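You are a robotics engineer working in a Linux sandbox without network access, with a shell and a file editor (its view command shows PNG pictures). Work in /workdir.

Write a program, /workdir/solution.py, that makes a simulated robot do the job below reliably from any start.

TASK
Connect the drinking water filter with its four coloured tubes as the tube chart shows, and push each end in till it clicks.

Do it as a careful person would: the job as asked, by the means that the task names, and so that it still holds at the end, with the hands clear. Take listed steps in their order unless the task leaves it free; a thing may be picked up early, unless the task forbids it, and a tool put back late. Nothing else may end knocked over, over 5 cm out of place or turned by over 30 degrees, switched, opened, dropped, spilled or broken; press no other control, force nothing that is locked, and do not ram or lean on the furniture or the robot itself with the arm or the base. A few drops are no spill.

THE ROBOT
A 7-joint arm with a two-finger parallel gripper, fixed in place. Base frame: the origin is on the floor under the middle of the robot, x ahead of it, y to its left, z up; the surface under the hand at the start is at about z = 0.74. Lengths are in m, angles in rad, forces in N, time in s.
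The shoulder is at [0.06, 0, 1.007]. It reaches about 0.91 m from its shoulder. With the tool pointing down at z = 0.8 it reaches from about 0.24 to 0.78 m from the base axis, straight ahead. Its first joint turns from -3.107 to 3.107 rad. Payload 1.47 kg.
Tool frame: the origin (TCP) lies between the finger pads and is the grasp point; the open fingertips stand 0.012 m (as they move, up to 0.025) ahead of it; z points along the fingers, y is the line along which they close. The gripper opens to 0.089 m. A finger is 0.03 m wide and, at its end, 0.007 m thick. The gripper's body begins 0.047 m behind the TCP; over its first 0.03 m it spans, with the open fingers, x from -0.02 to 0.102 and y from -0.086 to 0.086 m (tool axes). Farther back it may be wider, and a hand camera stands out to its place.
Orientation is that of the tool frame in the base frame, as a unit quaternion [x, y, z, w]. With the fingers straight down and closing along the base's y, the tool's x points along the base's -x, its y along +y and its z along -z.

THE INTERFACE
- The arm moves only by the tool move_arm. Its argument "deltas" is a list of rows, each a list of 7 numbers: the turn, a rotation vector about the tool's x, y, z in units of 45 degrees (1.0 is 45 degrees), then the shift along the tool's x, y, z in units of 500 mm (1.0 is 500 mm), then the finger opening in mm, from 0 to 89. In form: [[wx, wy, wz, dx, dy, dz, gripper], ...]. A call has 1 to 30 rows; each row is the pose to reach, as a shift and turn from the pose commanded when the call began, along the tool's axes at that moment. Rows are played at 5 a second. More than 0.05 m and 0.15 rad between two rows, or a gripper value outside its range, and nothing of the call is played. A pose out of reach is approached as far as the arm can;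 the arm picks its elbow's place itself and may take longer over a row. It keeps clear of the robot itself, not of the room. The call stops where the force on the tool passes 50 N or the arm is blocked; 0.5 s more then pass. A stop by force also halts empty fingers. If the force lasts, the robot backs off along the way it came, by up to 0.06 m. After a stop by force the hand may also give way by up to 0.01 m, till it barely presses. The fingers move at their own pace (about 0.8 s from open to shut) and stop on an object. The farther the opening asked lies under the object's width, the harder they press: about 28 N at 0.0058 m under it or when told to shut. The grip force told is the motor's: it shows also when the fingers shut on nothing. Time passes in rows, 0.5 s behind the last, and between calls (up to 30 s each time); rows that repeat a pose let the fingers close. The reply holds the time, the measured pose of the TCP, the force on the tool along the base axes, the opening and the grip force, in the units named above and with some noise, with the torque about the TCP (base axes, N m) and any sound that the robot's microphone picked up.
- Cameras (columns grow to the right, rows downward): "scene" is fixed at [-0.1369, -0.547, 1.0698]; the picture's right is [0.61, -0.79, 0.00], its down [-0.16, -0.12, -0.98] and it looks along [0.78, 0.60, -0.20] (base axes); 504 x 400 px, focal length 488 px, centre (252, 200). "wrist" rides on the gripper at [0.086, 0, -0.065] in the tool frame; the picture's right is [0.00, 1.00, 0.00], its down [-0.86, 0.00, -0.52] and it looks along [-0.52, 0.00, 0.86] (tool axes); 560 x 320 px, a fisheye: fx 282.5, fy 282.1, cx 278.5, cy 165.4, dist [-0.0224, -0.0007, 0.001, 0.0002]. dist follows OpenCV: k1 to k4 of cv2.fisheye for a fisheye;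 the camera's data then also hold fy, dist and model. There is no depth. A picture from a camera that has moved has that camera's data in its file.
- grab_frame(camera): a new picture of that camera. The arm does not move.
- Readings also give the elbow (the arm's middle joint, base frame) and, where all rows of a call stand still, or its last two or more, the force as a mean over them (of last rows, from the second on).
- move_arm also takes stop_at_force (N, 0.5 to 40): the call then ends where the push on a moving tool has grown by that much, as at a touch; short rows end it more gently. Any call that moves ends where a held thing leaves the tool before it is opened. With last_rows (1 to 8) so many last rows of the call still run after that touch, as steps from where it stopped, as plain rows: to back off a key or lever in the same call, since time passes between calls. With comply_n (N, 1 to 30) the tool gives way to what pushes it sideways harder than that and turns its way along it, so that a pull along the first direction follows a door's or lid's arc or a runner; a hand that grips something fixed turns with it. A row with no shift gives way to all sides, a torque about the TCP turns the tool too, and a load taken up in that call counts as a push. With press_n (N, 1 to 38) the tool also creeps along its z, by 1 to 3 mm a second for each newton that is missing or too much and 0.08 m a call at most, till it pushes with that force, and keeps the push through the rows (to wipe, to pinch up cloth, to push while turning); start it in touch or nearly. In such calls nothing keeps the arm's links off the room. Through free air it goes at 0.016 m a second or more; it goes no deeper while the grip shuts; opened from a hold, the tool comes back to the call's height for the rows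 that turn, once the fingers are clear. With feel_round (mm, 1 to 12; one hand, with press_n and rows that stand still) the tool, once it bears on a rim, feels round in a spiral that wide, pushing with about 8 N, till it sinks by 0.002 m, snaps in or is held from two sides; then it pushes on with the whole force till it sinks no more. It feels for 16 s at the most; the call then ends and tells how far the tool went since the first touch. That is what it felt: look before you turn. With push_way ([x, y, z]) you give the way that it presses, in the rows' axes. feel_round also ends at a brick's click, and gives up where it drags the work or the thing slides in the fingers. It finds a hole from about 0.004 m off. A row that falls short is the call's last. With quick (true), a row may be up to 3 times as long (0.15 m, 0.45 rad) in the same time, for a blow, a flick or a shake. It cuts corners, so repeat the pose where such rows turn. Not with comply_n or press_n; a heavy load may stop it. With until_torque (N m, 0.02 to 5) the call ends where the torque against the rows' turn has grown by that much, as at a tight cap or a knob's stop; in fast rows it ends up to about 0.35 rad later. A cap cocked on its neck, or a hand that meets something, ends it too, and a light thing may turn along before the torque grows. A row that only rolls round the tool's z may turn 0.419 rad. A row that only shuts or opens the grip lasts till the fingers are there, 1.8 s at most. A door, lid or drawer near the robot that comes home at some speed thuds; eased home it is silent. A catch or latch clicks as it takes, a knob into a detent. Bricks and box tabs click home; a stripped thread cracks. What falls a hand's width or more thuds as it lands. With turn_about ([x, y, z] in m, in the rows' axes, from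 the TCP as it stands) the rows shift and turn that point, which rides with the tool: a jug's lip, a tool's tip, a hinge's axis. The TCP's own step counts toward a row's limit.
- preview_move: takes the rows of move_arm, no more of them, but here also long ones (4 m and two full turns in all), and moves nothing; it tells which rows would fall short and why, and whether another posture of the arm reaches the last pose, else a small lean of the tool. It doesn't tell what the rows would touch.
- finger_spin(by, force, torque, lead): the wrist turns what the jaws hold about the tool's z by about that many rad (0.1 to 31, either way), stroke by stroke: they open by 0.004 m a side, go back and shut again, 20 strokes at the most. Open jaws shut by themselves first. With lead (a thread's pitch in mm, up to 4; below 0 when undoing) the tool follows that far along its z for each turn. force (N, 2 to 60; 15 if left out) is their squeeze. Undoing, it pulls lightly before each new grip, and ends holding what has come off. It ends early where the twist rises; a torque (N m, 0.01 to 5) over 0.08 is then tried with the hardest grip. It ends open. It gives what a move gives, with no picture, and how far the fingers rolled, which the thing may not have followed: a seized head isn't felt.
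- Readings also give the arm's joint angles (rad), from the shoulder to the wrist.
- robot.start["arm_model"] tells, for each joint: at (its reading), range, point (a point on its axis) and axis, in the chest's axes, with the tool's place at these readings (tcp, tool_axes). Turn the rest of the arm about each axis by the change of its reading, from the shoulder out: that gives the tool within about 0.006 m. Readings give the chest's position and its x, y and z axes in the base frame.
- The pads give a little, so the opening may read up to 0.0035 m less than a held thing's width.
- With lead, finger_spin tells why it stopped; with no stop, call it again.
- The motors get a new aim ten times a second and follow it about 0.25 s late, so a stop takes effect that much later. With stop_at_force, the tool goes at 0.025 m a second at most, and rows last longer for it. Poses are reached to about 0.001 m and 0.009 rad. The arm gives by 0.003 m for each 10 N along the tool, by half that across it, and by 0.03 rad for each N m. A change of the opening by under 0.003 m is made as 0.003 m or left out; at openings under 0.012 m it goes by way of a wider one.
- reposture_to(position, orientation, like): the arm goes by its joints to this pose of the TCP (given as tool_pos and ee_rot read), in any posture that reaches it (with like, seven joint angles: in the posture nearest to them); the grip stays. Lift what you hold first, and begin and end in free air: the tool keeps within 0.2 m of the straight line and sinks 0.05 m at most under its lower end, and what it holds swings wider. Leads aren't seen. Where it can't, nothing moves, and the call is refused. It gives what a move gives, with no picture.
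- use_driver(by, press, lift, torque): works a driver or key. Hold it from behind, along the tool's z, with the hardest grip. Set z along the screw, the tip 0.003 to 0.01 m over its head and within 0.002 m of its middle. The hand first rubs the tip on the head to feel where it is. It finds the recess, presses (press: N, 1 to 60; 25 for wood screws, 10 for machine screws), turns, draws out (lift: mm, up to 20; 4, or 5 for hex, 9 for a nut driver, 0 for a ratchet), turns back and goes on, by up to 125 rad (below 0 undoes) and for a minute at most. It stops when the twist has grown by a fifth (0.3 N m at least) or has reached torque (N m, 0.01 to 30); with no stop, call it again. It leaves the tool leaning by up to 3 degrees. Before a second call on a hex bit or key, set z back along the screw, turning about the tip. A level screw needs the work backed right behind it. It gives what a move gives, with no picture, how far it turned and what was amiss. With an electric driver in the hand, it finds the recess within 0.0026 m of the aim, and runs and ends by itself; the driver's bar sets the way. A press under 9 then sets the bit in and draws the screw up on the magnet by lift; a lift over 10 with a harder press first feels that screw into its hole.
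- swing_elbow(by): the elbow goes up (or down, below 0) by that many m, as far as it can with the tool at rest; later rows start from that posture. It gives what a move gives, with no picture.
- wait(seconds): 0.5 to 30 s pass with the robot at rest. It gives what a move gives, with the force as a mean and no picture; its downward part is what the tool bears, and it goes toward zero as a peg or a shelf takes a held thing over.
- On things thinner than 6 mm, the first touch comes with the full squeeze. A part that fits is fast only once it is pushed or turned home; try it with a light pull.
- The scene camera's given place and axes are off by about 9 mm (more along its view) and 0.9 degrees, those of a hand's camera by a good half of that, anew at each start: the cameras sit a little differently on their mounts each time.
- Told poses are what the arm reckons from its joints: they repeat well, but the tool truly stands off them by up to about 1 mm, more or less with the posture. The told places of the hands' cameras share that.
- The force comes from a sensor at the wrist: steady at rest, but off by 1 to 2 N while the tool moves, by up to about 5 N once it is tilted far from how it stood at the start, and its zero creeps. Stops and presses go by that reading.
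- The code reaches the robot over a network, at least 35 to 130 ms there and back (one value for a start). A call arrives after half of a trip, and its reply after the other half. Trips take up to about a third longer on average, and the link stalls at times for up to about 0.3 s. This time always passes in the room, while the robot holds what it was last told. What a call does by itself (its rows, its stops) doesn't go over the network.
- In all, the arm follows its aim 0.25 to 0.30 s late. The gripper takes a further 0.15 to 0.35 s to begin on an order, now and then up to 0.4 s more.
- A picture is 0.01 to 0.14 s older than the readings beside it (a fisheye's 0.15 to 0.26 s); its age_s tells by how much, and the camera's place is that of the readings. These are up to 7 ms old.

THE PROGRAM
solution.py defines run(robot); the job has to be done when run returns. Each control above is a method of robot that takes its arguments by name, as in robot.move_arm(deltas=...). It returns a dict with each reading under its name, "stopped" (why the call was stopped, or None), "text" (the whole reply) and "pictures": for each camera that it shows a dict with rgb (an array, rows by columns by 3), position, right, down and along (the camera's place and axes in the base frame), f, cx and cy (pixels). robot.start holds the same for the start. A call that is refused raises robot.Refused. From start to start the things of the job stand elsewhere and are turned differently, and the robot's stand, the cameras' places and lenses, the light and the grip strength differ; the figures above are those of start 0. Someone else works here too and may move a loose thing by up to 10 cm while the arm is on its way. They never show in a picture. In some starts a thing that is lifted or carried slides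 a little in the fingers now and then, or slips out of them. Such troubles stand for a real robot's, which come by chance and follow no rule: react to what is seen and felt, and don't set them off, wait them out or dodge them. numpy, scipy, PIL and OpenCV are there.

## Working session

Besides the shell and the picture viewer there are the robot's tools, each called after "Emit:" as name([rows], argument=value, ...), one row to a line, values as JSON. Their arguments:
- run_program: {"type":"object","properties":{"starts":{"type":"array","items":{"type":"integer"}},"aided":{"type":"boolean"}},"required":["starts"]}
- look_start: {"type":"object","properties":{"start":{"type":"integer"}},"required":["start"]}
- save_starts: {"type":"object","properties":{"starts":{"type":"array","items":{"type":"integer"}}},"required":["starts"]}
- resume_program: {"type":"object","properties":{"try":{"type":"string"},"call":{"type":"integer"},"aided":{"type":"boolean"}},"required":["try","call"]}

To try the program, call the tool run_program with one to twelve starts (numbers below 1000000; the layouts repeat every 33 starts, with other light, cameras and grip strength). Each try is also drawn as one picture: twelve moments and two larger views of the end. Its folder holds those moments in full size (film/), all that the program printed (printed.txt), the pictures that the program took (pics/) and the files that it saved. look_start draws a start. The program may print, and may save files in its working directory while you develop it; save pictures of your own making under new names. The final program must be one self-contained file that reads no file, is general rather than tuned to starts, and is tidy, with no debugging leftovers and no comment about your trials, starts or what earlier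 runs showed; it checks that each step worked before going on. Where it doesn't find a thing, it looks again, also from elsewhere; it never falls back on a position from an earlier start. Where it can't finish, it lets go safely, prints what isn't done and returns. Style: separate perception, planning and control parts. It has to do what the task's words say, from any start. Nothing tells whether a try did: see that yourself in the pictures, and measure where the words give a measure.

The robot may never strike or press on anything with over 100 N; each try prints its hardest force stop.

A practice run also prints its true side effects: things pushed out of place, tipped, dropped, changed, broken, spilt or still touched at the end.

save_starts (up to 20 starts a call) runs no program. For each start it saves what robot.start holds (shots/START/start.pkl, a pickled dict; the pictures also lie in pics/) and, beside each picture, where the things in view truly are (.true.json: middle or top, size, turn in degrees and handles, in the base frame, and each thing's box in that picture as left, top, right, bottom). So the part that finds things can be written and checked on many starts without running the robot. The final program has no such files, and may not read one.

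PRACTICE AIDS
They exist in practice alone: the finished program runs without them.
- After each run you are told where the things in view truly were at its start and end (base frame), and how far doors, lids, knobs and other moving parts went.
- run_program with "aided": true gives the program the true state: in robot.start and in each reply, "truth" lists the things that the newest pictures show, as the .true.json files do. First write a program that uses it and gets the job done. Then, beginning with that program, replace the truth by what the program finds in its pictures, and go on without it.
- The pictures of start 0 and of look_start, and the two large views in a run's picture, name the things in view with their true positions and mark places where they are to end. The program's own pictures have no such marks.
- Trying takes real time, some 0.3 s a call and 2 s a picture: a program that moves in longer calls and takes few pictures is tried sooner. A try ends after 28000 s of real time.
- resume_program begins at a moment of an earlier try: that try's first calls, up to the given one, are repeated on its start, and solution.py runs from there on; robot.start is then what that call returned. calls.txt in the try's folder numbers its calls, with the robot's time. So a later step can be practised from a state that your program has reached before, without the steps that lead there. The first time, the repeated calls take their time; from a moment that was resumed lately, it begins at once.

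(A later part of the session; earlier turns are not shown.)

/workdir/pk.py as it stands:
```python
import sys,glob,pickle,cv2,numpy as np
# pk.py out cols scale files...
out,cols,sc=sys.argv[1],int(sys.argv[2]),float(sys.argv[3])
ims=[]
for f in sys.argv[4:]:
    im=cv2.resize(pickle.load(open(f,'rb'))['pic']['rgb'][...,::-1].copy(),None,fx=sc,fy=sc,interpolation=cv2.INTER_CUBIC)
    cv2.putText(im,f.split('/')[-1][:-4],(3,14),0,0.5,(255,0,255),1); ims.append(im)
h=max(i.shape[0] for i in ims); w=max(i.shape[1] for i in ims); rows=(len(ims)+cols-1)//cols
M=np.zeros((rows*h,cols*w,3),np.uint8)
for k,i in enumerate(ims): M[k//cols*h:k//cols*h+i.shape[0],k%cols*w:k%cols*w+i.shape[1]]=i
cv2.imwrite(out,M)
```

```bash
cd /workdir && cat src/i_plan.py
```

```text
Grasp = namedtuple("Grasp", "cost end hold side pose approach")
Swing = namedtuple("Swing", "cost grasp around azimuth")
AZIMUTHS = np.radians(np.arange(-225, 226, 7.5))


def through(start, *goals):
    """Evenly spaced poses, all in reach, from a start through some goals."""
    poses = [pose.in_reach() for a, b in zip((start,) + goals, goals) if a.distance(b) > 1e-6 for pose in a.towards(b)]
    return poses[:-1] + [goals[-1]]


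def plan_route(start, goal, room):
    """Poses that lead to a goal. Near tubes the hand only goes along its fingers or up and down, so as not to hook one.

    It stands about upright for wide turns, as the wrist may flip over otherwise.
    """
    most = 0.25 if abs(goal.angles[0] - start.angles[0]) > 0.6 else np.pi
    solid, soft = room.gaps([start, goal])
    solid_margin, soft_margin = np.minimum(solid.min(0) - 0.001, 0.03), np.minimum(soft.min(0) - 0.001, 0.035)
    best_cost, best = np.inf, None
    for height, leave, arrive in itertools.product((0.0, 0.88, 0.96, 1.03, STATION_Z), (0.0, 0.07), (0.0, 0.07)):
        near = start.backed(leave), goal.backed(arrive)
        raised = [pose.shifted(UP * max(height - pose.position[2], 0)).levelled(most) for pose in near]
        path = through(start, near[0], *raised, near[1], goal)
        if len(path) < best_cost:
            solid, soft = room.gaps(path)
            crossing = room.gaps([raised[0].in_reach()] + through(*raised))[1].min()
            cost = (len(path) + 5000 * max((solid_margin - solid).max(), 0)
                    + 1500 * (max((soft_margin - soft).max(), 0) + max(0.03 - crossing, 0)))
            best_cost, best = min((best_cost, best), (cost, path), key=lambda option: option[0])
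    return best


def plan_views(target, start, room, tilt, avoid=()):
    """Two poses that see a target from different ways, `tilt` off the vertical if they can."""
    poses = [viewpoint(target, distance, azimuth, t) for azimuth in AZIMUTHS[::2]
             for t in np.radians([-10, 5, 20, 35, 50, 62]) for distance in (0.19, 0.23, 0.28, 0.33)]
    poses = [pose for pose in poses if pose.strain() < 0.9]
    if len(poses) < 2:
        return []
    offsets = np.array([pose.at(CAMERA_AT) - target for pose in poses])
    sights = unit(offsets)
    lines = target + sights[:, None] * np.linspace(0.02, 0.19, 20)[:, None]
    solid, soft = (gaps.min(1) for gaps in room.gaps(poses))
    cost = (3 * np.clip(1 - room.solid(lines).min(1) / 0.012, 0, 1) + 6 * np.clip(1 - soft / 0.045, 0, 2)
            + np.where((solid < 0.02) | (soft < 0.015), np.inf, 0) + 2 * (np.arccos(sights[:, 2]) - tilt) ** 2
            + 8 * np.linalg.norm(offsets, axis=1) + 0.5 * np.array([pose.strain() for pose in poses]))
    for sight in avoid:
        cost += 2 * np.clip((sights @ sight - 0.85) / 0.15, 0, 1)
    angles = np.array([pose.angles for pose in poses])
    parallax = np.arccos(np.clip(sights @ sights.T, -1, 1))
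    total = (cost + 0.15 * np.abs(angles - start.angles).sum(1))[:, None] + cost + 6 * np.clip(0.75 - parallax, 0, 1)
    total += 0.3 * np.abs(angles[:, None] - angles).sum(-1)
    first, second = np.unravel_index(total.argmin(), total.shape)
    return [poses[first], poses[second]] if np.isfinite(total.min()) else []


def grasps_of(end, room, choices, failed=(), steps=36):
    """All ways to take an end that the hand has room and reach for, the best first; those like a failed pose last."""
    top = unit(np.cross(np.cross(end.axis, UP + [1e-4, 0, 0]), end.axis))
    sides = [turn(end.axis * angle) @ top for angle in np.arange(steps) * 2 * np.pi / steps]
    options = []
    for (hold, cost), side in itertools.product(choices, sides):
        if (hold.axis[2] * end.axis + hold.back[2] * side)[2] > -0.45:
            continue
        pose = hold.on(end, side)
        approach = unit(UP * (1 - abs(end.axis[2])) - pose.frame[:, 2] * abs(end.axis[2]))
        cost += abs(pose.angles[2]) + max(pose.strain(), pose.shifted(approach * APPROACH).strain())
        cost += sum(3 * np.exp(-np.sum((other.frame - pose.frame) ** 2) / 0.3) for other in failed
                    if np.linalg.norm(other.position - pose.position) < 0.03)
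        if np.isfinite(cost):
            options.append(Grasp(cost, end, hold, side, pose, approach))
    if not options:
        return []
    poses = [option.pose.shifted(option.approach * d) for option in options for d in (0.0, 0.018, APPROACH)]
    tight = room.tightness(poses).reshape(-1, 3).max(1)
    return sorted((option._replace(cost=option.cost + t) for option, t in zip(options, tight) if np.isfinite(t)),
                  key=lambda option: option.cost)


def insertion_costs(hold, top, room):
    """For each of AZIMUTHS: how hard it is to push a held end into the port at `top` from there and to leave."""
    poses = [hold.upright(top, azimuth) for azimuth in AZIMUTHS]
    away = [pose.backed(0.06) for pose in poses]
    strain = [max(pose.strain(), other.strain(), pose.shifted(UP * 0.04).strain()) for pose, other in zip(poses, away)]
    return strain + np.maximum(room.tightness(poses, -0.004), room.tightness(away))


def swings(grasp, plug, top, costs):
    """Ways to bring a second end over to a port, round either side of the plug.

    The tube has to lead away from the hand all the way, or it winds round it, and should twist little.
    """
    def winding(angle):
        return np.clip((np.abs(angle - np.pi) - 1.6) / 0.5, 0, None) ** 2

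    begin = azimuth_of(grasp.end.middle - plug.middle)
    short_way = wrap(azimuth_of(top - plug.shoulder) - begin)
    hand_turn = AZIMUTHS - grasp.pose.angles[0]
    lead = (begin + np.pi - grasp.pose.angles[0]) % (2 * np.pi)
    for around in (short_way, short_way - np.sign(short_way) * 2 * np.pi):
        total = (grasp.cost + costs + winding(lead) + winding(lead + around - hand_turn)
                 + 0.1 * (2 * around - hand_turn) ** 2 + 0.15 * np.abs(hand_turn) + 0.2 * abs(around))
        yield Swing(total.min(), grasp, around, AZIMUTHS[total.argmin()])


def plan_second(tube, end, plug, top, room, failed=(), rough=False, known=None):
    """The best grasp of a half-connected tube's free end with its swing over to a port, or None."""
    known = {} if known is None else known
    choices, steps, tries = (SECOND_HOLDS[3:4], 18, 3) if rough else (SECOND_HOLDS, 36, 40)
    options = []
    for grasp in grasps_of(end, room.adding(tubes=[hanging_tube(tube, plug, end)]), choices, failed, steps):
        key = tuple(grasp.hold.shoulder)
        if key not in known:
            known[key] = insertion_costs(grasp.hold, top, room)
        options += [swing for swing in swings(grasp, plug, top, known[key]) if np.isfinite(swing.cost)]
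    best = None
    for swing in sorted(options, key=lambda swing: swing.cost)[:tries]:
        if best and swing.cost >= best.cost:
            break
        hold, start = swing.grasp.hold, swing.grasp.pose
        path = through(start, *swing_path(hold, start, plug, top, swing))[2:]
        brushing = np.clip(1 - room.gaps(path)[1].min(1) / 0.008, 0, 3)
        if not best or swing.cost + brushing.sum() < best.cost:
            best = swing._replace(cost=swing.cost + brushing.sum())
    return best


def swing_path(hold, start, plug, top, swing):
    """Poses that take a second end round its plug and over a port, keeping the tube off the hand."""
    around, azimuth = swing.around, swing.azimuth
    begin = hold.end(start).middle - plug.shoulder
    radius, span = max(np.linalg.norm(begin[:2]), 0.055), np.linalg.norm(top - plug.shoulder)
    arc = np.sign(around) * max(abs(around) - 0.8 * np.arccos(min(radius / span, 1)), 0)
    points = [radius * heading(azimuth_of(begin) + angle) for angle in np.linspace(0, arc, 2 + int(abs(arc) / 0.2))]
    points = np.concatenate([points, np.linspace(points[-1], top - plug.shoulder, 13)[1:]])
    progress = np.cumsum([0, *np.linalg.norm(np.diff(points, axis=0), axis=1)])
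    turned = np.unwrap(np.arctan2(points[:, 1], points[:, 0]))
    turned -= turned[0]
    azimuths = start.angles[0] + turned + (azimuth - start.angles[0] - turned[-1]) * progress / progress[-1]
    azimuths = np.clip(azimuths, *sorted((start.angles[0], azimuth)))
    poses = [start.shifted(UP * 0.02)]
    for point, angle in zip(plug.shoulder + points[:-1] + UP * SWING_HEIGHT, azimuths):
        beyond = max(np.cos(angle - azimuth_of(point - SHOULDER)), 0)
        poses.append(Pose.holding(hold.shoulder, point, [angle, -hold.lean + beyond * (hold.lean + 0.1)]).in_reach())
    return poses + [Pose.holding(hold.shoulder, top + UP * SWING_HEIGHT, [azimuth, HOVER_PITCH])]


def hanging_end(tube, top, azimuth, room):
    """Where the free end of a tube comes to rest when the other is plugged in and it hangs towards an azimuth."""
    for aside in tube.aside + tube.splay * np.linspace(0, 0.4, 9):
        shoulder = top + aside * heading(azimuth) - UP * tube.drop
        if room.floor(shoulder - 0.01 * heading(azimuth)) == room.filter.table_z:
            break
    shoulder[2] = max(shoulder[2], room.floor(shoulder) + STEM_LENGTH)
    return End(shoulder, -UP - (0.13 + tube.drop) * heading(azimuth))


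def hanging_azimuth(tube, hand_azimuth, side):
    """A free end hangs on the tool's +y or -y side, a little away from the hand."""
    return hand_azimuth - side * np.radians(115 if tube.splay else 103)


def landing_pose(tube, hold, top, azimuth, side):
    """The pose beside a port from which a first end goes over to it, drawing the free end along the table."""
    return hold.upright(top + tube.splay * heading(hanging_azimuth(tube, azimuth, side)) + UP * 0.03, azimuth)


def hanging_side(view, tube, end, azimuth, room):
    """On which side of the hand a view shows the free end of a held tube: 1, -1, or 0 if it is unclear."""
    areas = [colour_near(view, tube.colour, hanging_end(tube, end.shoulder, hanging_azimuth(tube, azimuth, side), room).middle, 0.04)
             for side in (1, -1)]
    print(" areas", np.round(np.array(areas) * 1e6))  #DBG
    return int(np.sign(areas[0] - areas[1])) if max(areas) > 3 * min(areas) + 6e-5 else 0


class FirstPlanner:
    """Chooses the port and the hand's azimuth for a tube's first end, so that its second end is easy to fetch."""

    def __init__(self, tube, room):
        self.tube, self.room, self.later = tube, room, {}
        self.ways = np.radians(np.arange(0, 360, 15))
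        for port, other in (tube.ports, tube.ports[::-1]):
            plug, known = End(room.filter.port(port), -UP), {}
            costs = np.array([self._second_cost(plug, way, room.filter.port(other), known) for way in self.ways])
            self.later[port] = 0.5 * costs + 0.25 * (np.roll(costs, 1) + np.roll(costs, -1))

    def _second_cost(self, plug, way, top, known):
        end = hanging_end(self.tube, plug.shoulder, way, self.room)
        lane = end.middle + np.linspace(-0.2, 0.3, 5)[:, None] * self.tube.splay * heading(way)
        gap = self.room.solid(np.concatenate([lane + UP * 0.012, lane + UP * 0.04])).min() - SLEEVE_RADIUS
        if gap < 0.004:
            return 30.0
        plan = plan_second(self.tube, end, plug, top, self.room.adding([plug]), rough=True, known=known)
        return 20.0 if plan is None else min(plan.cost, 20.0) + 2 * max(1 - gap / 0.02, 0)

    def best(self, hold, side):
        """(cost, port, azimuth) for a held end whose tube hangs to this side."""
        plans = []
        for port, later in self.later.items():
            top = self.room.filter.port(port)
            landings = [landing_pose(self.tube, hold, top, azimuth, side) for azimuth in AZIMUTHS]
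            costs = (np.maximum(insertion_costs(hold, top, self.room), self.room.tightness(landings) + [pose.strain() for pose in landings])
                     + np.interp(hanging_azimuth(self.tube, AZIMUTHS, side), self.ways, later, period=2 * np.pi))
            plans.append((costs.min(), port, AZIMUTHS[costs.argmin()]))
        return min(plans)


def plan_lay_down(start, room, ways):
    """Where to lay a held tube in front of the filter, its stem pointing one of some ways along it: first and last shoulder."""
    plans = []
    for x, y, way in itertools.product((-0.27, -0.245, -0.22), np.arange(-0.2, 0.21, 0.05), ways):
        first, last = room.filter.to_base([[x, y - way * 0.2, LYING_HEIGHT], [x, y, LYING_HEIGHT]])
        gaps = np.minimum(room.soft(np.linspace(first, last, 11)), 0.08)
        strain = max(hold.on(End(last, last - first), UP).strain() for hold in (EASY_HOLD, Hold.centred(1.5, 0.011)))
        cost = (-100 * gaps[-4:].min() - 20 * gaps.min() + np.linalg.norm((first - start.position)[:2]) + 2 * abs(y)
                + 10 * x + 4 * min(strain, 5))
        plans.append((cost, first, last))
    return min(plans, key=lambda plan: plan[0])[1:]


def trailing_side(grasp, ends, lying):
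    """Whether the rest of a loose tube lies on the +y (1) or the -y (-1) side of the hand that takes one end."""
    others = [end.middle for end in ends if end is not grasp.end]
    rest = others[0] if others else lying.mean(0) if len(lying) else grasp.end.middle
    return 1 if (rest - grasp.end.middle) @ grasp.pose.frame[:, 1] >= 0 else -1


def plan_first(ends, lying, room, planner, failed):
    """The best grasp for plugging a loose tube in, as (cost, grasp, side the tube will hang on), or None."""
    plans, known = [], {}
    for end in ends:
        for grasp in grasps_of(end, room.adding([other for other in ends if other is not end]), FIRST_HOLDS, failed)[:40]:
            side = trailing_side(grasp, ends, lying)
            key = (side, *grasp.hold.shoulder)
            if key not in known:
                known[key] = planner.best(grasp.hold, side)[0]
            plans.append((grasp.cost + known[key] + 5 * (1 - end.match), grasp, side))
    return min(plans, key=lambda plan: plan[0], default=None)


def plan_move(ends, lying, room, planner, failed):
    """The best grasp for just moving a tube, by the end that is better to plug in first, or None."""
    later = {side: min(planner.best(EASY_HOLD, side)[0], 12) for side in (1, -1)}
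    grasps = [grasp for end in ends
              for grasp in grasps_of(end, room.adding([other for other in ends if other is not end]), MOVING_HOLDS, failed)[:1]]
    return min(grasps, default=None,
               key=lambda grasp: grasp.cost + 5 * (1 - grasp.end.match) + 0.4 * later[trailing_side(grasp, ends, lying)])


def plan_piece(points, room, failed):
    """The best grasp of a lying tube between its ends, or None."""
    pieces = straight_pieces(points, room.filter.table_z + LYING_HEIGHT)
    return min((grasp for piece in pieces for grasp in grasps_of(piece, room, PIECE_HOLDS, failed, 1)),
               key=lambda grasp: grasp.cost, default=None)


def inspection_views(room, side):
    """Poses that show the plugs at one end of the filter, as close as the tubes allow."""
    target, views = room.filter.to_base([0.0, side * 0.14, PORT_HEIGHT + 0.01]), []
    for azimuth in room.filter.pose[3] + side * np.radians([145, 115, 80]):
        poses = [viewpoint(target, distance, azimuth, tilt).in_reach() for distance in (0.25, 0.29, 0.33) for tilt in (0.85, 0.7)]
        views += [pose for pose, gaps in zip(poses, room.gaps(poses)[1]) if gaps.min() > 0.025][:1]
    return views


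def drag_path(start, course, room):
    """Poses that draw a tube away from the chart, which it could pick up otherwise; none if it lies clear of it."""
    x, y, _ = room.filter.to_local(course).T
    under = x[np.abs(y) < 0.36].max(initial=0.0) - 0.115
    if under < 0:
        return []
    outwards = np.sign(room.filter.to_local(start.position)[1])
    paths = [through(start, start.shifted(UP * height), start.shifted(room.filter.axes @ [-length, outwards * aside * length, height]).in_reach())
             for length in [min(under + 0.06, 0.2)] for height in (0.04, 0.07, 0.1) for aside in (0.4, 0.0)]
    return next((path for path in paths if room.gaps(path[1:])[0].min() > 0.015), paths[-1])


def lift_path(hold, start, over, pitch):
    """Poses that raise a held end over a point, level the hand and bring it to a pitch."""
    first = start.shifted(UP * 0.025).in_reach()
    last = Pose.holding(hold.shoulder, over, [start.angles[0], pitch]).in_reach().unwound(start.angles[0])
    return through(start, first, last)


def carry_path(hold, start, goal, filter_):
    """Poses that take a hanging tube from one place to another, round the front of the filter."""
    begin, end = (filter_.to_local(hold.end(pose).shoulder) for pose in (start, goal))
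    corners = [begin, [end[0], end[1], begin[2]]]
    if begin[1] * end[1] < 0:
        corners[1:1] = [[min(x, -0.16), y, begin[2]] for x, y in ((begin[0], 0.12 * np.sign(begin[1])), (end[0], 0.12 * np.sign(end[1])))]
    corners = filter_.to_base(corners)
    progress = np.cumsum([0, *np.linalg.norm(np.diff(corners, axis=0), axis=1)]) + 1e-6
    poses = [Pose.holding(hold.shoulder, corner, start.angles + (goal.angles - start.angles) * part)
             for corner, part in zip(corners, progress / progress[-1])]
    return through(start, *[pose.unwound(pose.angles[0]) for pose in poses], goal)


def station_over(pose):
    """An easy pose high over another."""
    bearing = pose.bearing()
    place = SHOULDER + heading(bearing) * np.clip(np.linalg.norm((pose.position - SHOULDER)[:2]), 0.36, 0.46)
    return Pose([place[0], place[1], STATION_Z], [pose.angles[0], 0.0]).unwound(pose.angles[0])


class HoleSearch:
    """Odds for where a port's hole is from the place aimed at. A held end shifts mainly along the hand, not across it."""

    def __init__(self):
        self.offsets = np.mgrid[-0.014:0.0141:0.0005, -0.005:0.0051:0.0005].reshape(2, -1).T
        self.odds = sum(weight * np.exp(-np.sum((self.offsets / spread) ** 2, axis=1) / 2)
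                        for weight, spread in ((1.0, (0.0015, 0.0008)), (0.1, (0.006, 0.001)), (0.005, (0.006, 0.003))))
        self.catches = cdist(self.offsets, self.offsets) < 0.0014

    def best(self):
        return self.offsets[np.argmax(self.catches @ self.odds)]

    def missed(self, offset, depth):
        """Take in a touch that went `depth` past the rim: on the rim, in the hole's chamfer, or (infinite) beside the port."""
        distances = np.linalg.norm(self.offsets - offset, axis=1) * 1000
        if depth < 0.0007:
            self.odds *= np.interp(distances, (1.0, 2.8, 9.5, 12.5), (0.1, 1.0, 1.0, 0.02))
        elif np.isfinite(depth):
            self.odds *= np.interp(distances, (0.5, 1.3, 2.5, 3.7, 9.5, 11.0), (0.25, 1.0, 1.0, 0.02, 0.02, 0.2))
        else:
            self.odds *= np.interp(distances, (8.0, 11.0), (0.01, 1.0))


def straight_push(aim, stem, force, moment, extra):
    """The next aim of a push on a stem: it yields to what would jam the stem, and presses down by `extra` more.

    The loaded arm bends up and outwards, which is made up for in advance.
    """
    out, reach = heading(aim.bearing()), np.linalg.norm((aim.position - SHOULDER)[:2])
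    bending = 0.03 * np.cross(stem - aim.position, UP) - 0.0016 * reach * np.cross(UP, out)
    shift = 0.00045 * force * [1, 1, 0] - extra * (0.00026 * out + 0.00135 * reach * UP)
    tilt = 0.04 * np.sign(moment) * np.maximum(np.abs(moment) - 0.03, 0) * [1, 1, 0] - extra * bending
    return aim.turned(tilt, stem).shifted(shift)
```

```bash
cd /workdir && cat src/l_job.py
```

```text
class Trouble(Exception):
    """A step did not work out."""


class Eyes:
    """Takes pictures with the hand camera."""

    def __init__(self, arm):
        self.arm, self.mount, self.cast = arm, np.zeros(6), np.ones(3)

    def look(self):
        reply = self.arm.robot.grab_frame(camera="wrist")
        dbg_pic(self.arm, reply, self.mount, self.cast)  #DBG
        view = View(reply["pictures"]["wrist"], self.mount, self.cast)
        fingers = hand_balls(self.arm.width)[:FINGERS]
        view.hide(self.arm.pose.at(fingers[:, :3]), fingers[:, 3])
        return view

    def look_from(self, pose, room=None, plugs=()):
        """A view from a pose, with the sleeves of some plugs blanked out."""
        if room:
            self.arm.travel(pose, room)
        else:
            self.arm.play(through(self.arm.aim, pose) + [pose] * 2)
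        view = self.look()
        view.hide(np.reshape([plug.middle for plug in plugs], (-1, 3)), [SLEEVE_RADIUS] * len(plugs))
        return view

    def overviews(self, room=None):
        """Views from high over the places where the filter may stand."""
        for x, y in ((0.6, 0.03), (0.55, 0.2), (0.55, -0.15), (0.45, 0.0)):
            azimuth = np.copysign(2.45, self.arm.aim.angles[0])
            yield self.look_from(viewpoint([x, y, TABLE_Z + PORT_HEIGHT], 0.34, azimuth, 0.26).in_reach(), room)

    def survey(self):
        """Calibrate the camera on the filter; gives the filter's pose and the views taken."""
        for overview in self.overviews():
            rough = search_filter(overview)
            if rough is None:
                continue
            way, views = np.sign(self.arm.aim.angles[0]), [overview]
            for y, distance, azimuth, tilt in SURVEY:
                target = rough.to_base([0.0, way * y, PORT_HEIGHT])
                views.append(self.look_from(viewpoint(target, distance, way * np.radians(azimuth), np.radians(tilt)).in_reach()))
            fitted = calibrate(views, rough)
            if fitted:
                self.mount, filter_ = fitted
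                self.cast = white_balance(views[3], filter_)
                for view in views:
                    view.cast = self.cast
                return filter_, views
        raise Trouble("the filter was not found")

    def follow_filter(self, scene):
        """Find the filter again, in case it has been moved."""
        for view in self.overviews(scene.room()):
            rough = search_filter(view, scene.filter.table_z)
            fits = [refit_filter([view], guess, (0.015, 0.006, 0.003)) for guess in (scene.filter, rough) if guess]
            fitted, rings = max(fits, key=lambda fit: fit[1])
            print(" follow", [(f.pose.round(3), n) for f, n in fits])  #DBG
            if rings >= 2:
                return scene.move_filter(fitted)
            if rough:
                return scene.move_filter(rough) if np.linalg.norm(rough.pose[:2] - scene.filter.pose[:2]) > 0.015 else None


class Hand:
    """Grips, carries and pushes in tube ends."""

    def __init__(self, arm):
        self.arm, self.hold, self.width, self.trail, self.unloaded = arm, None, 0.0, [], arm.wrench

    def end(self):
        return self.hold.end(self.arm.pose)

    def close_on(self, end, pose, approach, widths):
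        over = pose.shifted(approach * 0.025)
        if not self.arm.feel(self.arm.aim.towards(over) + over.towards(pose, 0.01) + [pose], 5):
            raise Trouble("something is in the fingers' way")
        hold = Hold.taken(self.arm.pose, end)
        self.arm.grip(0.0)
        if not widths[0] < self.arm.width < widths[1]:
            raise Trouble("the fingers have not caught it")
        self.hold, self.width, self.trail = hold, self.arm.width, [pose]

    def open(self):
        if self.arm.opening < OPENING:
            self.arm.grip(OPENING)
        self.hold = None

    def check(self):
        if self.arm.width < self.width - 0.004 or "left the tool" in self.arm.reply["text"]:
            self.hold = None
            raise Trouble("it slipped out of the fingers")

    def carry(self, poses, careful=False):
        done = self.arm.feel(poses, 5) if careful else self.arm.play(poses)
        self.trail += poses if done else poses[:self.arm.reached(poses)]
        self.check()
        if not done:
            raise Trouble("it is caught on the way")

    def draw_back(self):
        """Take the open fingers off whatever is between them."""
        self.open()
        self.trail = []
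        away = self.arm.aim.backed(0.09)
        self.arm.feel(through(self.arm.aim, away.in_reach()) + [away.in_reach()])

    def put_back(self):
        """Return what is held to where it was taken, and draw back."""
        if self.hold:
            way = [self.arm.aim] + self.trail[::-1]
            low = next(i for i, pose in enumerate(way) if pose.distance(way[-1]) < 0.15)
            if self.arm.play(way[1:low]):
                self.arm.feel(way[low:], 5)
        self.draw_back()

    def height_over(self, top):
        print("   h", ((self.end().shoulder - top) * 1000).round(1))  #DBG
        return self.end().shoulder[2] - top[2]

    def touch(self, spot, azimuth, start, force):
        """Lower the stem on a spot of a port's top, from a height: how far it sinks past the top, infinite if nothing stops it."""
        above = self.hold.upright(spot + UP * (STEM_LENGTH + start), azimuth)
        clear = self.arm.aim.shifted(UP * max(above.position[2] - self.arm.aim.position[2], 0.0))
        self.carry([clear] + clear.towards(above, 0.01) + [above])
        touched = not self.arm.go(above.shifted(-UP * (start + 0.011)), step=0.001, stop_at_force=force)
        self.check()
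        depth = STEM_LENGTH - self.height_over(spot)
        return depth if touched and depth < 0.009 else np.inf

    def find_hole(self, top, azimuth):
        """Set the stem into a port's hole: feel how high the rim is, then try the likeliest places."""
        axes, search = np.array([heading(azimuth), heading(azimuth + np.pi / 2)]), HoleSearch()
        self.carry(self.arm.aim.towards(self.hold.upright(top + UP * (STEM_LENGTH + 0.008), azimuth), 0.01))
        self.unloaded = self.arm.settled_wrench()
        for offset in RIM_SPOTS:
            depth = self.touch(top + offset @ axes, azimuth, 0.008, 4)
            if np.isfinite(depth):
                break
            search.missed(offset, depth)
        else:
            raise Trouble("the port is not felt")
        self.hold = Hold(self.hold.shoulder - depth * self.hold.axis, self.hold.lean)
        search.missed(offset, 0.0)
        for _ in range(TOUCHES):
            offset = search.best()
            depth = self.touch(top + offset @ axes, azimuth, 0.003, 6)
            print("  touch", offset * 1000, round(depth * 1000, 1))  #DBG
            if 0.0027 < depth < np.inf:
                return
            search.missed(offset, depth)
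        raise Trouble("the port's hole was not found")

    def load(self, point):
        """The force on the hand, and its moment about a point."""
        force, torque = self.arm.wrench - self.unloaded
        return force, torque + np.cross(self.arm.pose.position - point, force)

    def push(self, top, lowest, limit):
        """Push down ever harder, twisting to and fro against the friction, till the click, a height or a force."""
        stem = top - UP * 0.005
        for twist in (0.07, *[-0.14, 0.14] * 9):
            force, moment = self.load(stem)
            print("   push %.1f" % (self.height_over(top) * 1000), force.round(1), moment.round(2), np.degrees(self.arm.pose.angles).round(1))  #DBG
            if self.arm.clicks or self.height_over(top) < lowest or force[2] > limit:
                break
            aim = straight_push(self.arm.aim, stem, force, moment, 0.0 if np.hypot(*force[:2]) > 3.5 else 3.0)
            if not self.arm.go(aim.turned(UP * twist, stem), step=0.0025, rest=1):
                break
        self.arm.go(self.arm.pose)
        self.open()

    def seat(self, top, azimuth, lean):
        """Push an end that stands in a port: with a fresh grip, then with the fingertips on the back of its sleeve."""
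        self.hold = Hold.planned(lean, 0.011)
        self.arm.go(self.hold.upright(top + UP * 0.008, azimuth), step=0.01)
        self.unloaded = self.arm.settled_wrench()
        self.arm.grip(0.0)
        if not SLEEVE_WIDTHS[0] < self.arm.width < SLEEVE_WIDTHS[1]:
            return self.open()
        self.push(top, 0.001, 34)
        if not self.arm.clicks:
            self.hold = Hold.pressing(lean)
            above = self.hold.upright(top + UP * (SLEEVE_LENGTH + STEM_LENGTH + 0.003), azimuth)
            self.arm.go(above, step=0.01)
            self.unloaded = self.arm.settled_wrench()
            self.arm.grip(0.01)
            if not self.arm.go(above.shifted(-UP * 0.022), step=0.002, stop_at_force=3):
                self.push(top, SLEEVE_LENGTH - 0.001, 29)
            self.open()

    def insert(self, top, azimuth):
        lean, self.arm.clicks = self.hold.lean, 0
        self.find_hole(top, azimuth)
        self.push(top, 0.001, 34)
        if not self.arm.clicks:
            self.seat(top, azimuth, lean)


class Job:
    """Connects the tubes one after the other."""

    def __init__(self, robot):
        self.arm = Arm(robot)
        self.eyes, self.hand = Eyes(self.arm), Hand(self.arm)
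        self.scene, self.failed = None, []

    def run(self):
        self.arm.opening = OPENING
        filter_, views = self.eyes.survey()
        self.scene = Scene(filter_)
        self.scene.note(views)
        for tube in TUBES:
            self.scene.places[tube] = likely_places(views, tube.colour, self.scene.room(), self.scene.free)[:2]
        self.connect_all()

    def connect_all(self):
        for _ in range(ROUNDS):
            for tube in TUBES:
                self.connect(tube)
            self.inspect()
            if not self.undone():
                break

    def undone(self):
        home = self.scene.plugged - self.scene.proud if self.scene else ()
        return [f"{tube.colour} tube in {port}" for tube in TUBES for port in tube.ports if port not in home]

    def park(self):
        self.hand.open()
        if self.scene:
            self.arm.travel(station_over(self.arm.aim), self.scene.room())

    def connect(self, tube):
        """Do whatever a tube still needs; after trouble, look again and go on from what is found."""
        for _ in range(ATTEMPTS):
            try:
                dbg_state(self)  #DBG
                for port in self.scene.proud.intersection(tube.ports):
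                    self.press_again(tube, port)
                if not self.scene.plugs(tube):
                    self.plug_first(tube)
                    dbg_state(self)  #DBG
                if len(self.scene.plugs(tube)) == 1:
                    self.plug_second(tube)
                return
            except Trouble as trouble:
                print(f"The {tube.colour} tube: {trouble}.")
                if self.hand.trail and not self.hand.hold:
                    self.scene.places[tube] = [[*self.arm.pose.position[:2], TABLE_Z + 0.02]] + self.scene.places[tube][:1]
                self.hand.put_back()
                self.eyes.follow_filter(self.scene)

    def places_to_look(self, tube):
        """Where a tube's loose ends may be: first the known places, then what a scan of the table shows."""
        known = list(np.array(self.scene.places[tube]))
        for plug in self.scene.plugs(tube):
            known = [self.scene.hanging[tube].middle] * 2 + [plug.shoulder + 0.07 * heading(a) - 0.02 * UP for a in (0, 3.1, 1.6, 4.7)]
        yield from known
        last = known[0][:2] if known else self.arm.aim.position[:2]
        for x, y in sorted(SCAN, key=lambda place: np.linalg.norm(place - last)):
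            pose = viewpoint([x, y, TABLE_Z], 0.36, azimuth_of((x, y)), 0.1).in_reach()
            room = self.scene.room()
            yield from likely_places([self.eyes.look_from(pose, room)], tube.colour, room, self.scene.free)[:2]

    def locate(self, tube):
        """A tube's loose ends, from as many views as it takes."""
        plugs, views = self.scene.plugs(tube), []
        for place in self.places_to_look(tube):
            for _ in range(2):
                room = self.scene.room()
                poses = plan_views(place, self.arm.aim, room, 0.85 if plugs else 0.35, [unit(view.place - place) for view in views])
                views = views[-4:] + [self.eyes.look_from(pose, room, plugs) for pose in poses]
                ends = find_ends(views, tube.colour, self.scene.free)[:2 - len(plugs)] if poses else []
                for end in ends: dbg_end(end, tube.colour, "found%d" % len(end.views))  #DBG
                if poses:
                    self.scene.note(views[-2:])
                if not ends or ends[0].match > 0.75 and min(np.linalg.norm(view.place - ends[0].middle) for view in ends[0].views) < 0.3:
                    break
                place = ends[0].middle
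            if ends:
                levels = [room.floor(end.middle) + LYING_HEIGHT for end in ends]
                return [fit_end(end.views, end, tube.colour, level) if lies_flat(end, level) else end for end, level in zip(ends, levels)]
        return []

    def take(self, tube, grasp, room):
        """Grip an end, after a last look at it from close by."""
        self.failed.append(grasp.pose)
        above = grasp.pose.shifted(grasp.approach * APPROACH)
        view = self.eyes.look_from(above, room, self.scene.plugs(tube))
        if self.arm.pose.distance(above) > 0.02:
            raise Trouble("the hand does not get to it")
        end, level = grasp.end, room.floor(grasp.end.middle) + LYING_HEIGHT
        end = fit_end([view], end, tube.colour, level) if lies_flat(end, level) else fit_end(end.views + [view], end, tube.colour)
        dbg_end(end, tube.colour, "take")  #DBG
        if overlap(end, patch_of(view, end, tube.colour)) < 0.5 or np.linalg.norm(end.middle - grasp.end.middle) > 0.008:
            raise Trouble("the end is not where it was")
        self.hand.close_on(end, grasp.hold.on(end, grasp.side, grasp.pose.angles[0]), grasp.approach, SLEEVE_WIDTHS)

    def take_piece(self, grasp, room):
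        """Grip a lying tube somewhere between its ends, with the fingertips just over the table."""
        self.failed.append(grasp.pose)
        if not self.arm.travel(grasp.pose.shifted(grasp.approach * APPROACH), room):
            raise Trouble("it is out of reach")
        self.hand.close_on(grasp.end, grasp.pose.shifted(-UP * 0.0015), grasp.approach, TUBE_WIDTHS)

    def dbg_held(self, tube, view=None):  #DBG
        view = view or self.eyes.look()  #DBG
        dbg_end(self.hand.end(), tube.colour, "held")  #DBG

    def lift(self, tube, pitch, room):
        hold, end = self.hand.hold, self.hand.end()
        course = np.concatenate([self.scene.lying[tube], [end.shoulder - end.axis * tube.length / 2]])
        drag = drag_path(self.arm.aim, course, room)
        print(" drag", len(drag))  #DBG
        start = drag[-1] if drag else self.arm.aim
        over = hold.end(start).middle - (0.0 if drag else 0.06) * end.axis
        over[2] = CARRY_Z
        path = drag + lift_path(hold, start, over, pitch)
        self.scene.lying[tube] = np.zeros((0, 3))
        self.hand.carry(path + path[-1:] * 2, careful=True)

    def move_tube(self, tube, ends, room, planner):
        """Lay a tube down in front of the filter, where it is easy to take."""
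        grasp = plan_move(ends, self.scene.lying[tube], room, planner, self.failed)
        piece = None if grasp and grasp.cost < 4 else plan_piece(self.scene.lying[tube], room.adding(ends), self.failed)
        print(" move", [g and (round(g.cost, 1), round(np.degrees(g.hold.lean)), np.degrees(g.pose.angles).round(), g.pose.position.round(3)) for g in (grasp, piece)])  #DBG
        if piece and (grasp is None or piece.cost + 2 < grasp.cost):
            ways = (-1, 1)
            self.take_piece(piece, room)
        elif grasp:
            ways = (trailing_side(grasp, ends, self.scene.lying[tube]),)
            self.take(tube, grasp, room)
        else:
            raise Trouble("no part of it can be taken")
        self.lift(tube, 0.0, room)
        self.lay_down(tube, room, ways)

    def lay_down(self, tube, room, ways):
        hold = self.hand.hold
        first, last = plan_lay_down(self.arm.aim, room, ways)
        angles = [azimuth_of(last - first), np.pi / 2 - hold.lean]
        print(" lay", first, last)  #DBG
        above = Pose.holding(hold.shoulder, [*first[:2], CARRY_Z], [angles[0], 0.0])
        low, down = (Pose.holding(hold.shoulder, last + UP * height, angles) for height in (0.02, 0.0015))
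        self.hand.carry(carry_path(hold, self.arm.aim, above, self.scene.filter))
        self.hand.carry([pose.in_reach() for pose in above.towards(low, 0.025)])
        self.arm.go(down, step=0.005, stop_at_force=4)
        self.hand.open()
        self.hand.trail = []
        self.arm.go(self.arm.aim.shifted(UP * 0.06))
        self.scene.places[tube] = [last - 0.02 * heading(angles[0])]

    def plug_first(self, tube):
        for moves in range(3):
            ends = self.locate(tube)
            if ends:
                self.scene.places[tube] = [np.mean([end.middle for end in ends], axis=0)]
            room = self.scene.room(without=tube)
            planner = FirstPlanner(tube, room)
            plan = plan_first(ends, self.scene.lying[tube], room, planner, self.failed)
            if plan: print(" plan %.1f %.1f lean %.0f" % (plan[0], plan[1].cost, np.degrees(plan[1].hold.lean)), np.degrees(plan[1].pose.angles).round(), plan[2])  #DBG
            if plan and plan[0] < 9 + 10 * moves:
                break
            self.move_tube(tube, ends, room, planner)
        else:
            raise Trouble("no end lies well enough to be taken")
        _, grasp, side = plan
        self.take(tube, grasp, room)
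        self.lift(tube, HOVER_PITCH, room)
        view = self.eyes.look()
        self.dbg_held(tube, view)  #DBG
        side = hanging_side(view, tube, self.hand.end(), self.arm.pose.angles[0], room) or side
        _, port, azimuth = planner.best(self.hand.hold, side)
        print(" first", port, round(np.degrees(azimuth)), side)  #DBG
        hold = self.hand.hold
        landing = landing_pose(tube, hold, self.scene.filter.port(port), azimuth, side)
        hover = Pose.holding(hold.shoulder, hold.end(landing).shoulder + UP * 0.09, [azimuth, HOVER_PITCH]).in_reach()
        self.hand.carry(carry_path(hold, self.arm.aim, hover, self.scene.filter) + [hover] * 3)
        top = self.aim_at(port, tube)
        self.scene.hanging[tube] = hanging_end(tube, top, hanging_azimuth(tube, azimuth, side), room)
        self.hand.carry(self.arm.aim.towards(landing_pose(tube, hold, top, azimuth, side).in_reach(), 0.012))
        self.insert(tube, port, top, azimuth)

    def plug_second(self, tube):
        ends = self.locate(tube)
        if not ends:
            raise Trouble("its free end was not found")
        (plug,), (port,) = self.scene.plugs(tube), set(tube.ports) - self.scene.plugged
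        self.scene.hanging[tube], top = ends[0], self.scene.filter.port(port)
        swing = plan_second(tube, ends[0], plug, top, self.scene.room(without=tube), self.failed)
        if swing is None:
            raise Trouble("its free end cannot be reached")
        print(" second %s %.1f %.1f lean %.0f" % (port, swing.cost, swing.grasp.cost, np.degrees(swing.grasp.hold.lean)), np.degrees(swing.grasp.pose.angles).round(), "round %.0f to %.0f" % (np.degrees(swing.around), np.degrees(swing.azimuth)))  #DBG
        self.take(tube, swing.grasp, self.scene.room())
        path = through(self.arm.aim, *swing_path(self.hand.hold, self.arm.aim, plug, top, swing))
        self.hand.carry(path + path[-1:] * 3, careful=True)
        self.insert(tube, port, self.aim_at(port, tube), swing.azimuth)

    def aim_at(self, port, tube):
        """The top of a port, from a look close over it."""
        view = self.eyes.look()
        self.dbg_held(tube, view)  #DBG
        fitted, rings = refit_filter([view], self.scene.filter, (0.008, 0.003))
        pixel = find_ring(view, fitted.port(port), 0.003)
        print(" aim", rings, ((fitted.pose - self.scene.filter.pose) * 1000).round(1), pixel is not None and ((view.on_level(pixel, fitted.pose[2]) - self.scene.filter.port(port)) * 1000).round(1))  #DBG
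        if pixel is None and rings < 2:
            raise Trouble("its port is not where it was")
        if rings >= 3:
            self.scene.move_filter(fitted)
        return fitted.port(port) if pixel is None else view.on_level(pixel, fitted.pose[2])

    def insert(self, tube, port, top, azimuth):
        self.hand.insert(top, azimuth)
        self.confirm(tube, port, top)
        self.failed.clear()

    def press_again(self, tube, port):
        top, room, hold = self.scene.filter.port(port), self.scene.room(without=tube), EASY_HOLD
        azimuth = AZIMUTHS[np.argmin(insertion_costs(hold, top, room) + self.scene.crowding(tube, top))]
        if not self.arm.travel(hold.upright(top + UP * 0.008, azimuth).backed(0.06), self.scene.room()):
            raise Trouble(f"the hand does not get to {port}")
        self.arm.clicks = 0
        self.hand.seat(top, azimuth, hold.lean)
        self.confirm(tube, port, top)

    def confirm(self, tube, port, top):
        """Draw back from a port and make sure that the end sits in it."""
        self.hand.draw_back()
        height = plug_height(self.eyes.look(), tube.colour, top)
        print(" PLUGGED", tube.colour, port, self.arm.clicks, height)  #DBG
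        dbg_end(End(top, -UP), tube.colour, "plug")  #DBG
        self.scene.record(port, 0.0 if self.arm.clicks else height)
        if port not in self.scene.plugged - self.scene.proud:
            self.scene.places[tube] = [top - UP * 0.05]
            raise Trouble(f"it has not clicked home in {port}")

    def inspect(self):
        """Look at the plugs from both ends of the filter, and take back those that are not home."""
        for side in (1, -1) if self.arm.aim.position[1] > self.scene.filter.pose[1] else (-1, 1):
            views = [self.eyes.look_from(pose, self.scene.room()) for pose in inspection_views(self.scene.room(), side)]
            heights = {port: standing_height(views, tube.colour, self.scene.filter.port(port))
                       for tube in TUBES for port in self.scene.plugged.intersection(tube.ports) if PORTS[port][1] * side > 0}
            seen = {port: height for port, height in heights.items() if height is not None}
            print(" inspect", {port: round(height * 1000, 1) for port, height in seen.items()})  #DBG
            usual = np.clip(np.median([*seen.values(), 0.001]), 0.0, 0.003)
            for port, height in seen.items():
                self.scene.record(port, height - usual)


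def run(robot):
    job = Job(robot)
    try:
        job.run()
    except (Trouble, robot.Refused) as trouble:
        print(f"Stopping: {trouble}.")
        job.hand.put_back()
    job.park()
    print("Not done: " + ", ".join(job.undone()) if job.undone() else "All eight ends are home.")
```

```bash
cd /workdir && cat lg.py pn.py; ls runs/020_start16 | head -80; grep -h "END found" runs/020_start*/log.txt | grep -v "tilt 9[0-9]\.\|tilt 8[5-9]\." | awk '{print $3,$2,$4,$(NF-2),$(NF)}' | grep "yellow\|green" | tr '\n' ';' | head -c 3000
```

```text
import sys,re
# lg.py run [t0 t1 [n]] : without times only the notes; with times everything, compactly (n: notes only)
f=sys.argv[1]; import glob; f=sorted(glob.glob(f'runs/{f}/log.txt') or glob.glob(f'runs/{f}*/log.txt'))[0]
t0,t1=(float(sys.argv[2]),float(sys.argv[3])) if len(sys.argv)>2 else (0,1e9)
notes=len(sys.argv)!=4
t=0; n=0; pic=0
for l in open(f):
    l=re.sub(r'np.float64|array','',re.sub(r' +',' ',l.rstrip())); l=re.sub(r'stops so far: \d+, the hardest at \d+ N','',l).replace('[ ','[').replace(' ]',']')
    l=l.replace('the force on the tool changed by as much as was asked; the commanded pose now lies on the row\'s line, as far along as the tool got','TOUCH').replace('; the commanded pose is now the measured one','').replace('out of reach, approached as far as the arm can: ','OOR ')
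    m=re.match(r' t=([\d.]+)',l)
    if m: t=float(m[1])
    if l.startswith(' pic'): pic=int(l.split()[1])
    if not t0<=t<=t1: continue
    if notes:
        if m and not re.search('OOR|limit|block|left|slip|thud|lost|50 N',l) or l.startswith((' h ',' pic',' plug ',' END plug',' STATE','search',' reposture',' push',' held',' END held',' END take',' follow',' stand',' aim',' lay')): continue
        if m: l=re.sub(r' err.* q ',' q ',l)
        l=re.sub(r' az\+90.*err',' e',l); l=re.sub(r' true yaw .* tilt',' tilt',l)
        print(('' if m else '%4.0f p%d'%(t,pic))+l[:170])
    else: print(re.sub(r' T \[.*?\]','',l)[:300])
import sys,glob,subprocess
# pn.py run cols scale n n n...
r=sys.argv[1]
subprocess.run(['python3','pk.py','viz/a.png',sys.argv[2],sys.argv[3]]+[glob.glob(f'runs/{r}/{int(n):03d}_*.pkl')[0] for n in sys.argv[4:]])
001_overviews_wrist.pkl
002_survey_wrist.pkl
003_survey_wrist.pkl
004_survey_wrist.pkl
005_survey_wrist.pkl
006_survey_wrist.pkl
007_locate_wrist.pkl
008_locate_wrist.pkl
009_take_wrist.pkl
010_plug_first_wrist.pkl
011_aim_at_wrist.pkl
012_confirm_wrist.pkl
013_locate_wrist.pkl
014_locate_wrist.pkl
015_take_wrist.pkl
016_overviews_wrist.pkl
017_locate_wrist.pkl
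018_locate_wrist.pkl
019_locate_wrist.pkl
020_locate_wrist.pkl
021_locate_wrist.pkl
022_locate_wrist.pkl
023_take_wrist.pkl
024_overviews_wrist.pkl
025_locate_wrist.pkl
026_locate_wrist.pkl
027_take_wrist.pkl
028_overviews_wrist.pkl
029_locate_wrist.pkl
030_locate_wrist.pkl
031_take_wrist.pkl
032_overviews_wrist.pkl
033_locate_wrist.pkl
034_locate_wrist.pkl
035_take_wrist.pkl
036_plug_first_wrist.pkl
037_aim_at_wrist.pkl
038_confirm_wrist.pkl
039_locate_wrist.pkl
040_locate_wrist.pkl
041_take_wrist.pkl
042_overviews_wrist.pkl
043_locate_wrist.pkl
044_locate_wrist.pkl
045_take_wrist.pkl
046_overviews_wrist.pkl
047_locate_wrist.pkl
048_locate_wrist.pkl
049_take_wrist.pkl
050_locate_wrist.pkl
051_locate_wrist.pkl
052_take_wrist.pkl
053_locate_wrist.pkl
054_locate_wrist.pkl
055_take_wrist.pkl
056_plug_first_wrist.pkl
057_aim_at_wrist.pkl
058_confirm_wrist.pkl
059_locate_wrist.pkl
060_locate_wrist.pkl
061_overviews_wrist.pkl
062_locate_wrist.pkl
063_locate_wrist.pkl
064_overviews_wrist.pkl
065_locate_wrist.pkl
066_locate_wrist.pkl
067_overviews_wrist.pkl
068_locate_wrist.pkl
069_locate_wrist.pkl
070_take_wrist.pkl
071_plug_first_wrist.pkl
072_aim_at_wrist.pkl
073_confirm_wrist.pkl
074_locate_wrist.pkl
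075_locate_wrist.pkl
076_locate_wrist.pkl
077_locate_wrist.pkl
078_take_wrist.pkl
079_aim_at_wrist.pkl
080_confirm_wrist.pkl
yellow found2 m0.85 -79.0 86;green found2 m0.82 -134.0 10;green found2 m0.82 -134.0 10;green found2 m0.82 -134.0 10;green found2 m0.74 -136.0 10;green found2 m0.74 -136.0 10;green found2 m0.80 -136.0 10;yellow found3 m0.80 -155.0 8;green found2 m0.85 -130.0 13;yellow found2 m0.82 -166.0 17;green found2 m0.89 -175.0 12;yellow found2 m0.84 -166.0 21;green found2 m0.89 -95.0 89;green found2 m0.86 -174.0 12;yellow found2 m0.87 -99.0 3;green found2 m0.73 -12.0 95;green found2 m0.87 1.0 16;green found2 m0.86 0.0 13;green found2 m0.88 0.0 13;green found2 m0.87 0.0 13;green found2 m0.86 0.0 13;green found2 m0.87 0.0 13;green found2 m0.88 0.0 13;yellow found2 m0.80 -87.0 34;yellow found2 m0.71 -86.0 30;yellow found3 m0.72 -86.0 30;yellow found2 m0.77 -86.0 30;green found2 m0.81 162.0 55;green found2 m0.87 165.0 51;yellow found2 m0.67 -56.0 52;yellow found3 m0.71 -56.0 52;yellow found2 m0.77 -56.0 52;yellow found2 m0.77 -56.0 52;green found2 m0.76 -171.0 43;green found2 m0.87 149.0 51;green found2 m0.90 160.0 45;yellow found2 m0.76 -56.0 52;yellow found2 m0.78 -56.0 52;yellow found2 m0.85 -143.0 32;green found2 m0.72 148.0 58;green found2 m0.72 148.0 58;green found2 m0.90 147.0 34;yellow found2 m0.85 -104.0 51;yellow found2 m0.89 -106.0 46;yellow found2 m0.77 -116.0 17;green found2 m0.90 -97.0 89;green found3 m0.83 15.0 17;yellow found2 m0.74 -144.0 32;yellow found3 m0.76 -144.0 32;yellow found2 m0.74 -144.0 32;yellow found3 m0.77 -144.0 32;yellow found2 m0.73 -144.0 32;yellow found3 m0.76 -144.0 32;yellow found2 m0.73 -144.0 32;yellow found3 m0.76 -144.0 32;yellow found2 m0.74 -144.0 32;yellow found3 m0.77 -144.0 32;yellow found2 m0.68 -144.0 32;yellow found3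 m0.73 -144.0 32;yellow found2 m0.86 -77.0 11;yellow found2 m0.73 11.0 12;yellow found2 m0.73 -62.0 8;yellow found2 m0.81 -67.0 29;green found2 m0.72 136.0 83;green found3 m0.80 136.0 83;green found2 m0.83 136.0 83;green found2 m0.82 136.0 83;yellow found2 m0.82 -63.0 62;yellow found2 m0.82 -63.0 62;yellow found2 m0.81 -63.0 62;green found2 m0.84 174.0 27;yellow found2 m0.80 -64.0 61;yellow found3 m0.79 -64.0 61;yellow found2 m0.80 -64.0 61;yellow found3 m0.80 -64.0 61;yellow found3 m0.79 -64.0 61;yellow found4 m0.77 -64.0 61;yellow found2 m0.86 -103.0 3;green found2 m0.85 170.0 11;yellow found2 m0.79 19.0 20;yellow found2 m0.82 62.0 6;green found2 m0.87 -171.0 11;yellow found2 m0.83 -75.0 9;green found2 m0.86 -163.0 12;
```

```bash
cd /workdir && python3 pn.py 020_start16 2 1.3 13 14 15 17 39 40 && cp viz/a.png viz/b.png && python3 pn.py 020_start9 2 1.3 $(ls runs/020_start9 | grep locate | sed -n '3,4p;7,8p' | cut -c1-3) && ls runs/020_start9 | head -50 | tr '\n' ' '
```

```text
001_overviews_wrist.pkl 002_survey_wrist.pkl 003_survey_wrist.pkl 004_survey_wrist.pkl 005_survey_wrist.pkl 006_survey_wrist.pkl 007_locate_wrist.pkl 008_locate_wrist.pkl 009_take_wrist.pkl 010_plug_first_wrist.pkl 011_aim_at_wrist.pkl 012_confirm_wrist.pkl 013_locate_wrist.pkl 014_locate_wrist.pkl 015_take_wrist.pkl 016_aim_at_wrist.pkl 017_confirm_wrist.pkl 018_locate_wrist.pkl 019_locate_wrist.pkl 020_take_wrist.pkl 021_plug_first_wrist.pkl 022_aim_at_wrist.pkl 023_confirm_wrist.pkl 024_locate_wrist.pkl 025_locate_wrist.pkl 026_take_wrist.pkl 027_aim_at_wrist.pkl 028_confirm_wrist.pkl 029_locate_wrist.pkl 030_locate_wrist.pkl 031_take_wrist.pkl 032_locate_wrist.pkl 033_locate_wrist.pkl 034_take_wrist.pkl 035_plug_first_wrist.pkl 036_aim_at_wrist.pkl 037_confirm_wrist.pkl 038_locate_wrist.pkl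 039_locate_wrist.pkl 040_take_wrist.pkl 041_aim_at_wrist.pkl 042_confirm_wrist.pkl 043_locate_wrist.pkl 044_locate_wrist.pkl 045_take_wrist.pkl 046_locate_wrist.pkl 047_locate_wrist.pkl 048_take_wrist.pkl 049_plug_first_wrist.pkl 050_aim_at_wrist.pkl 
```

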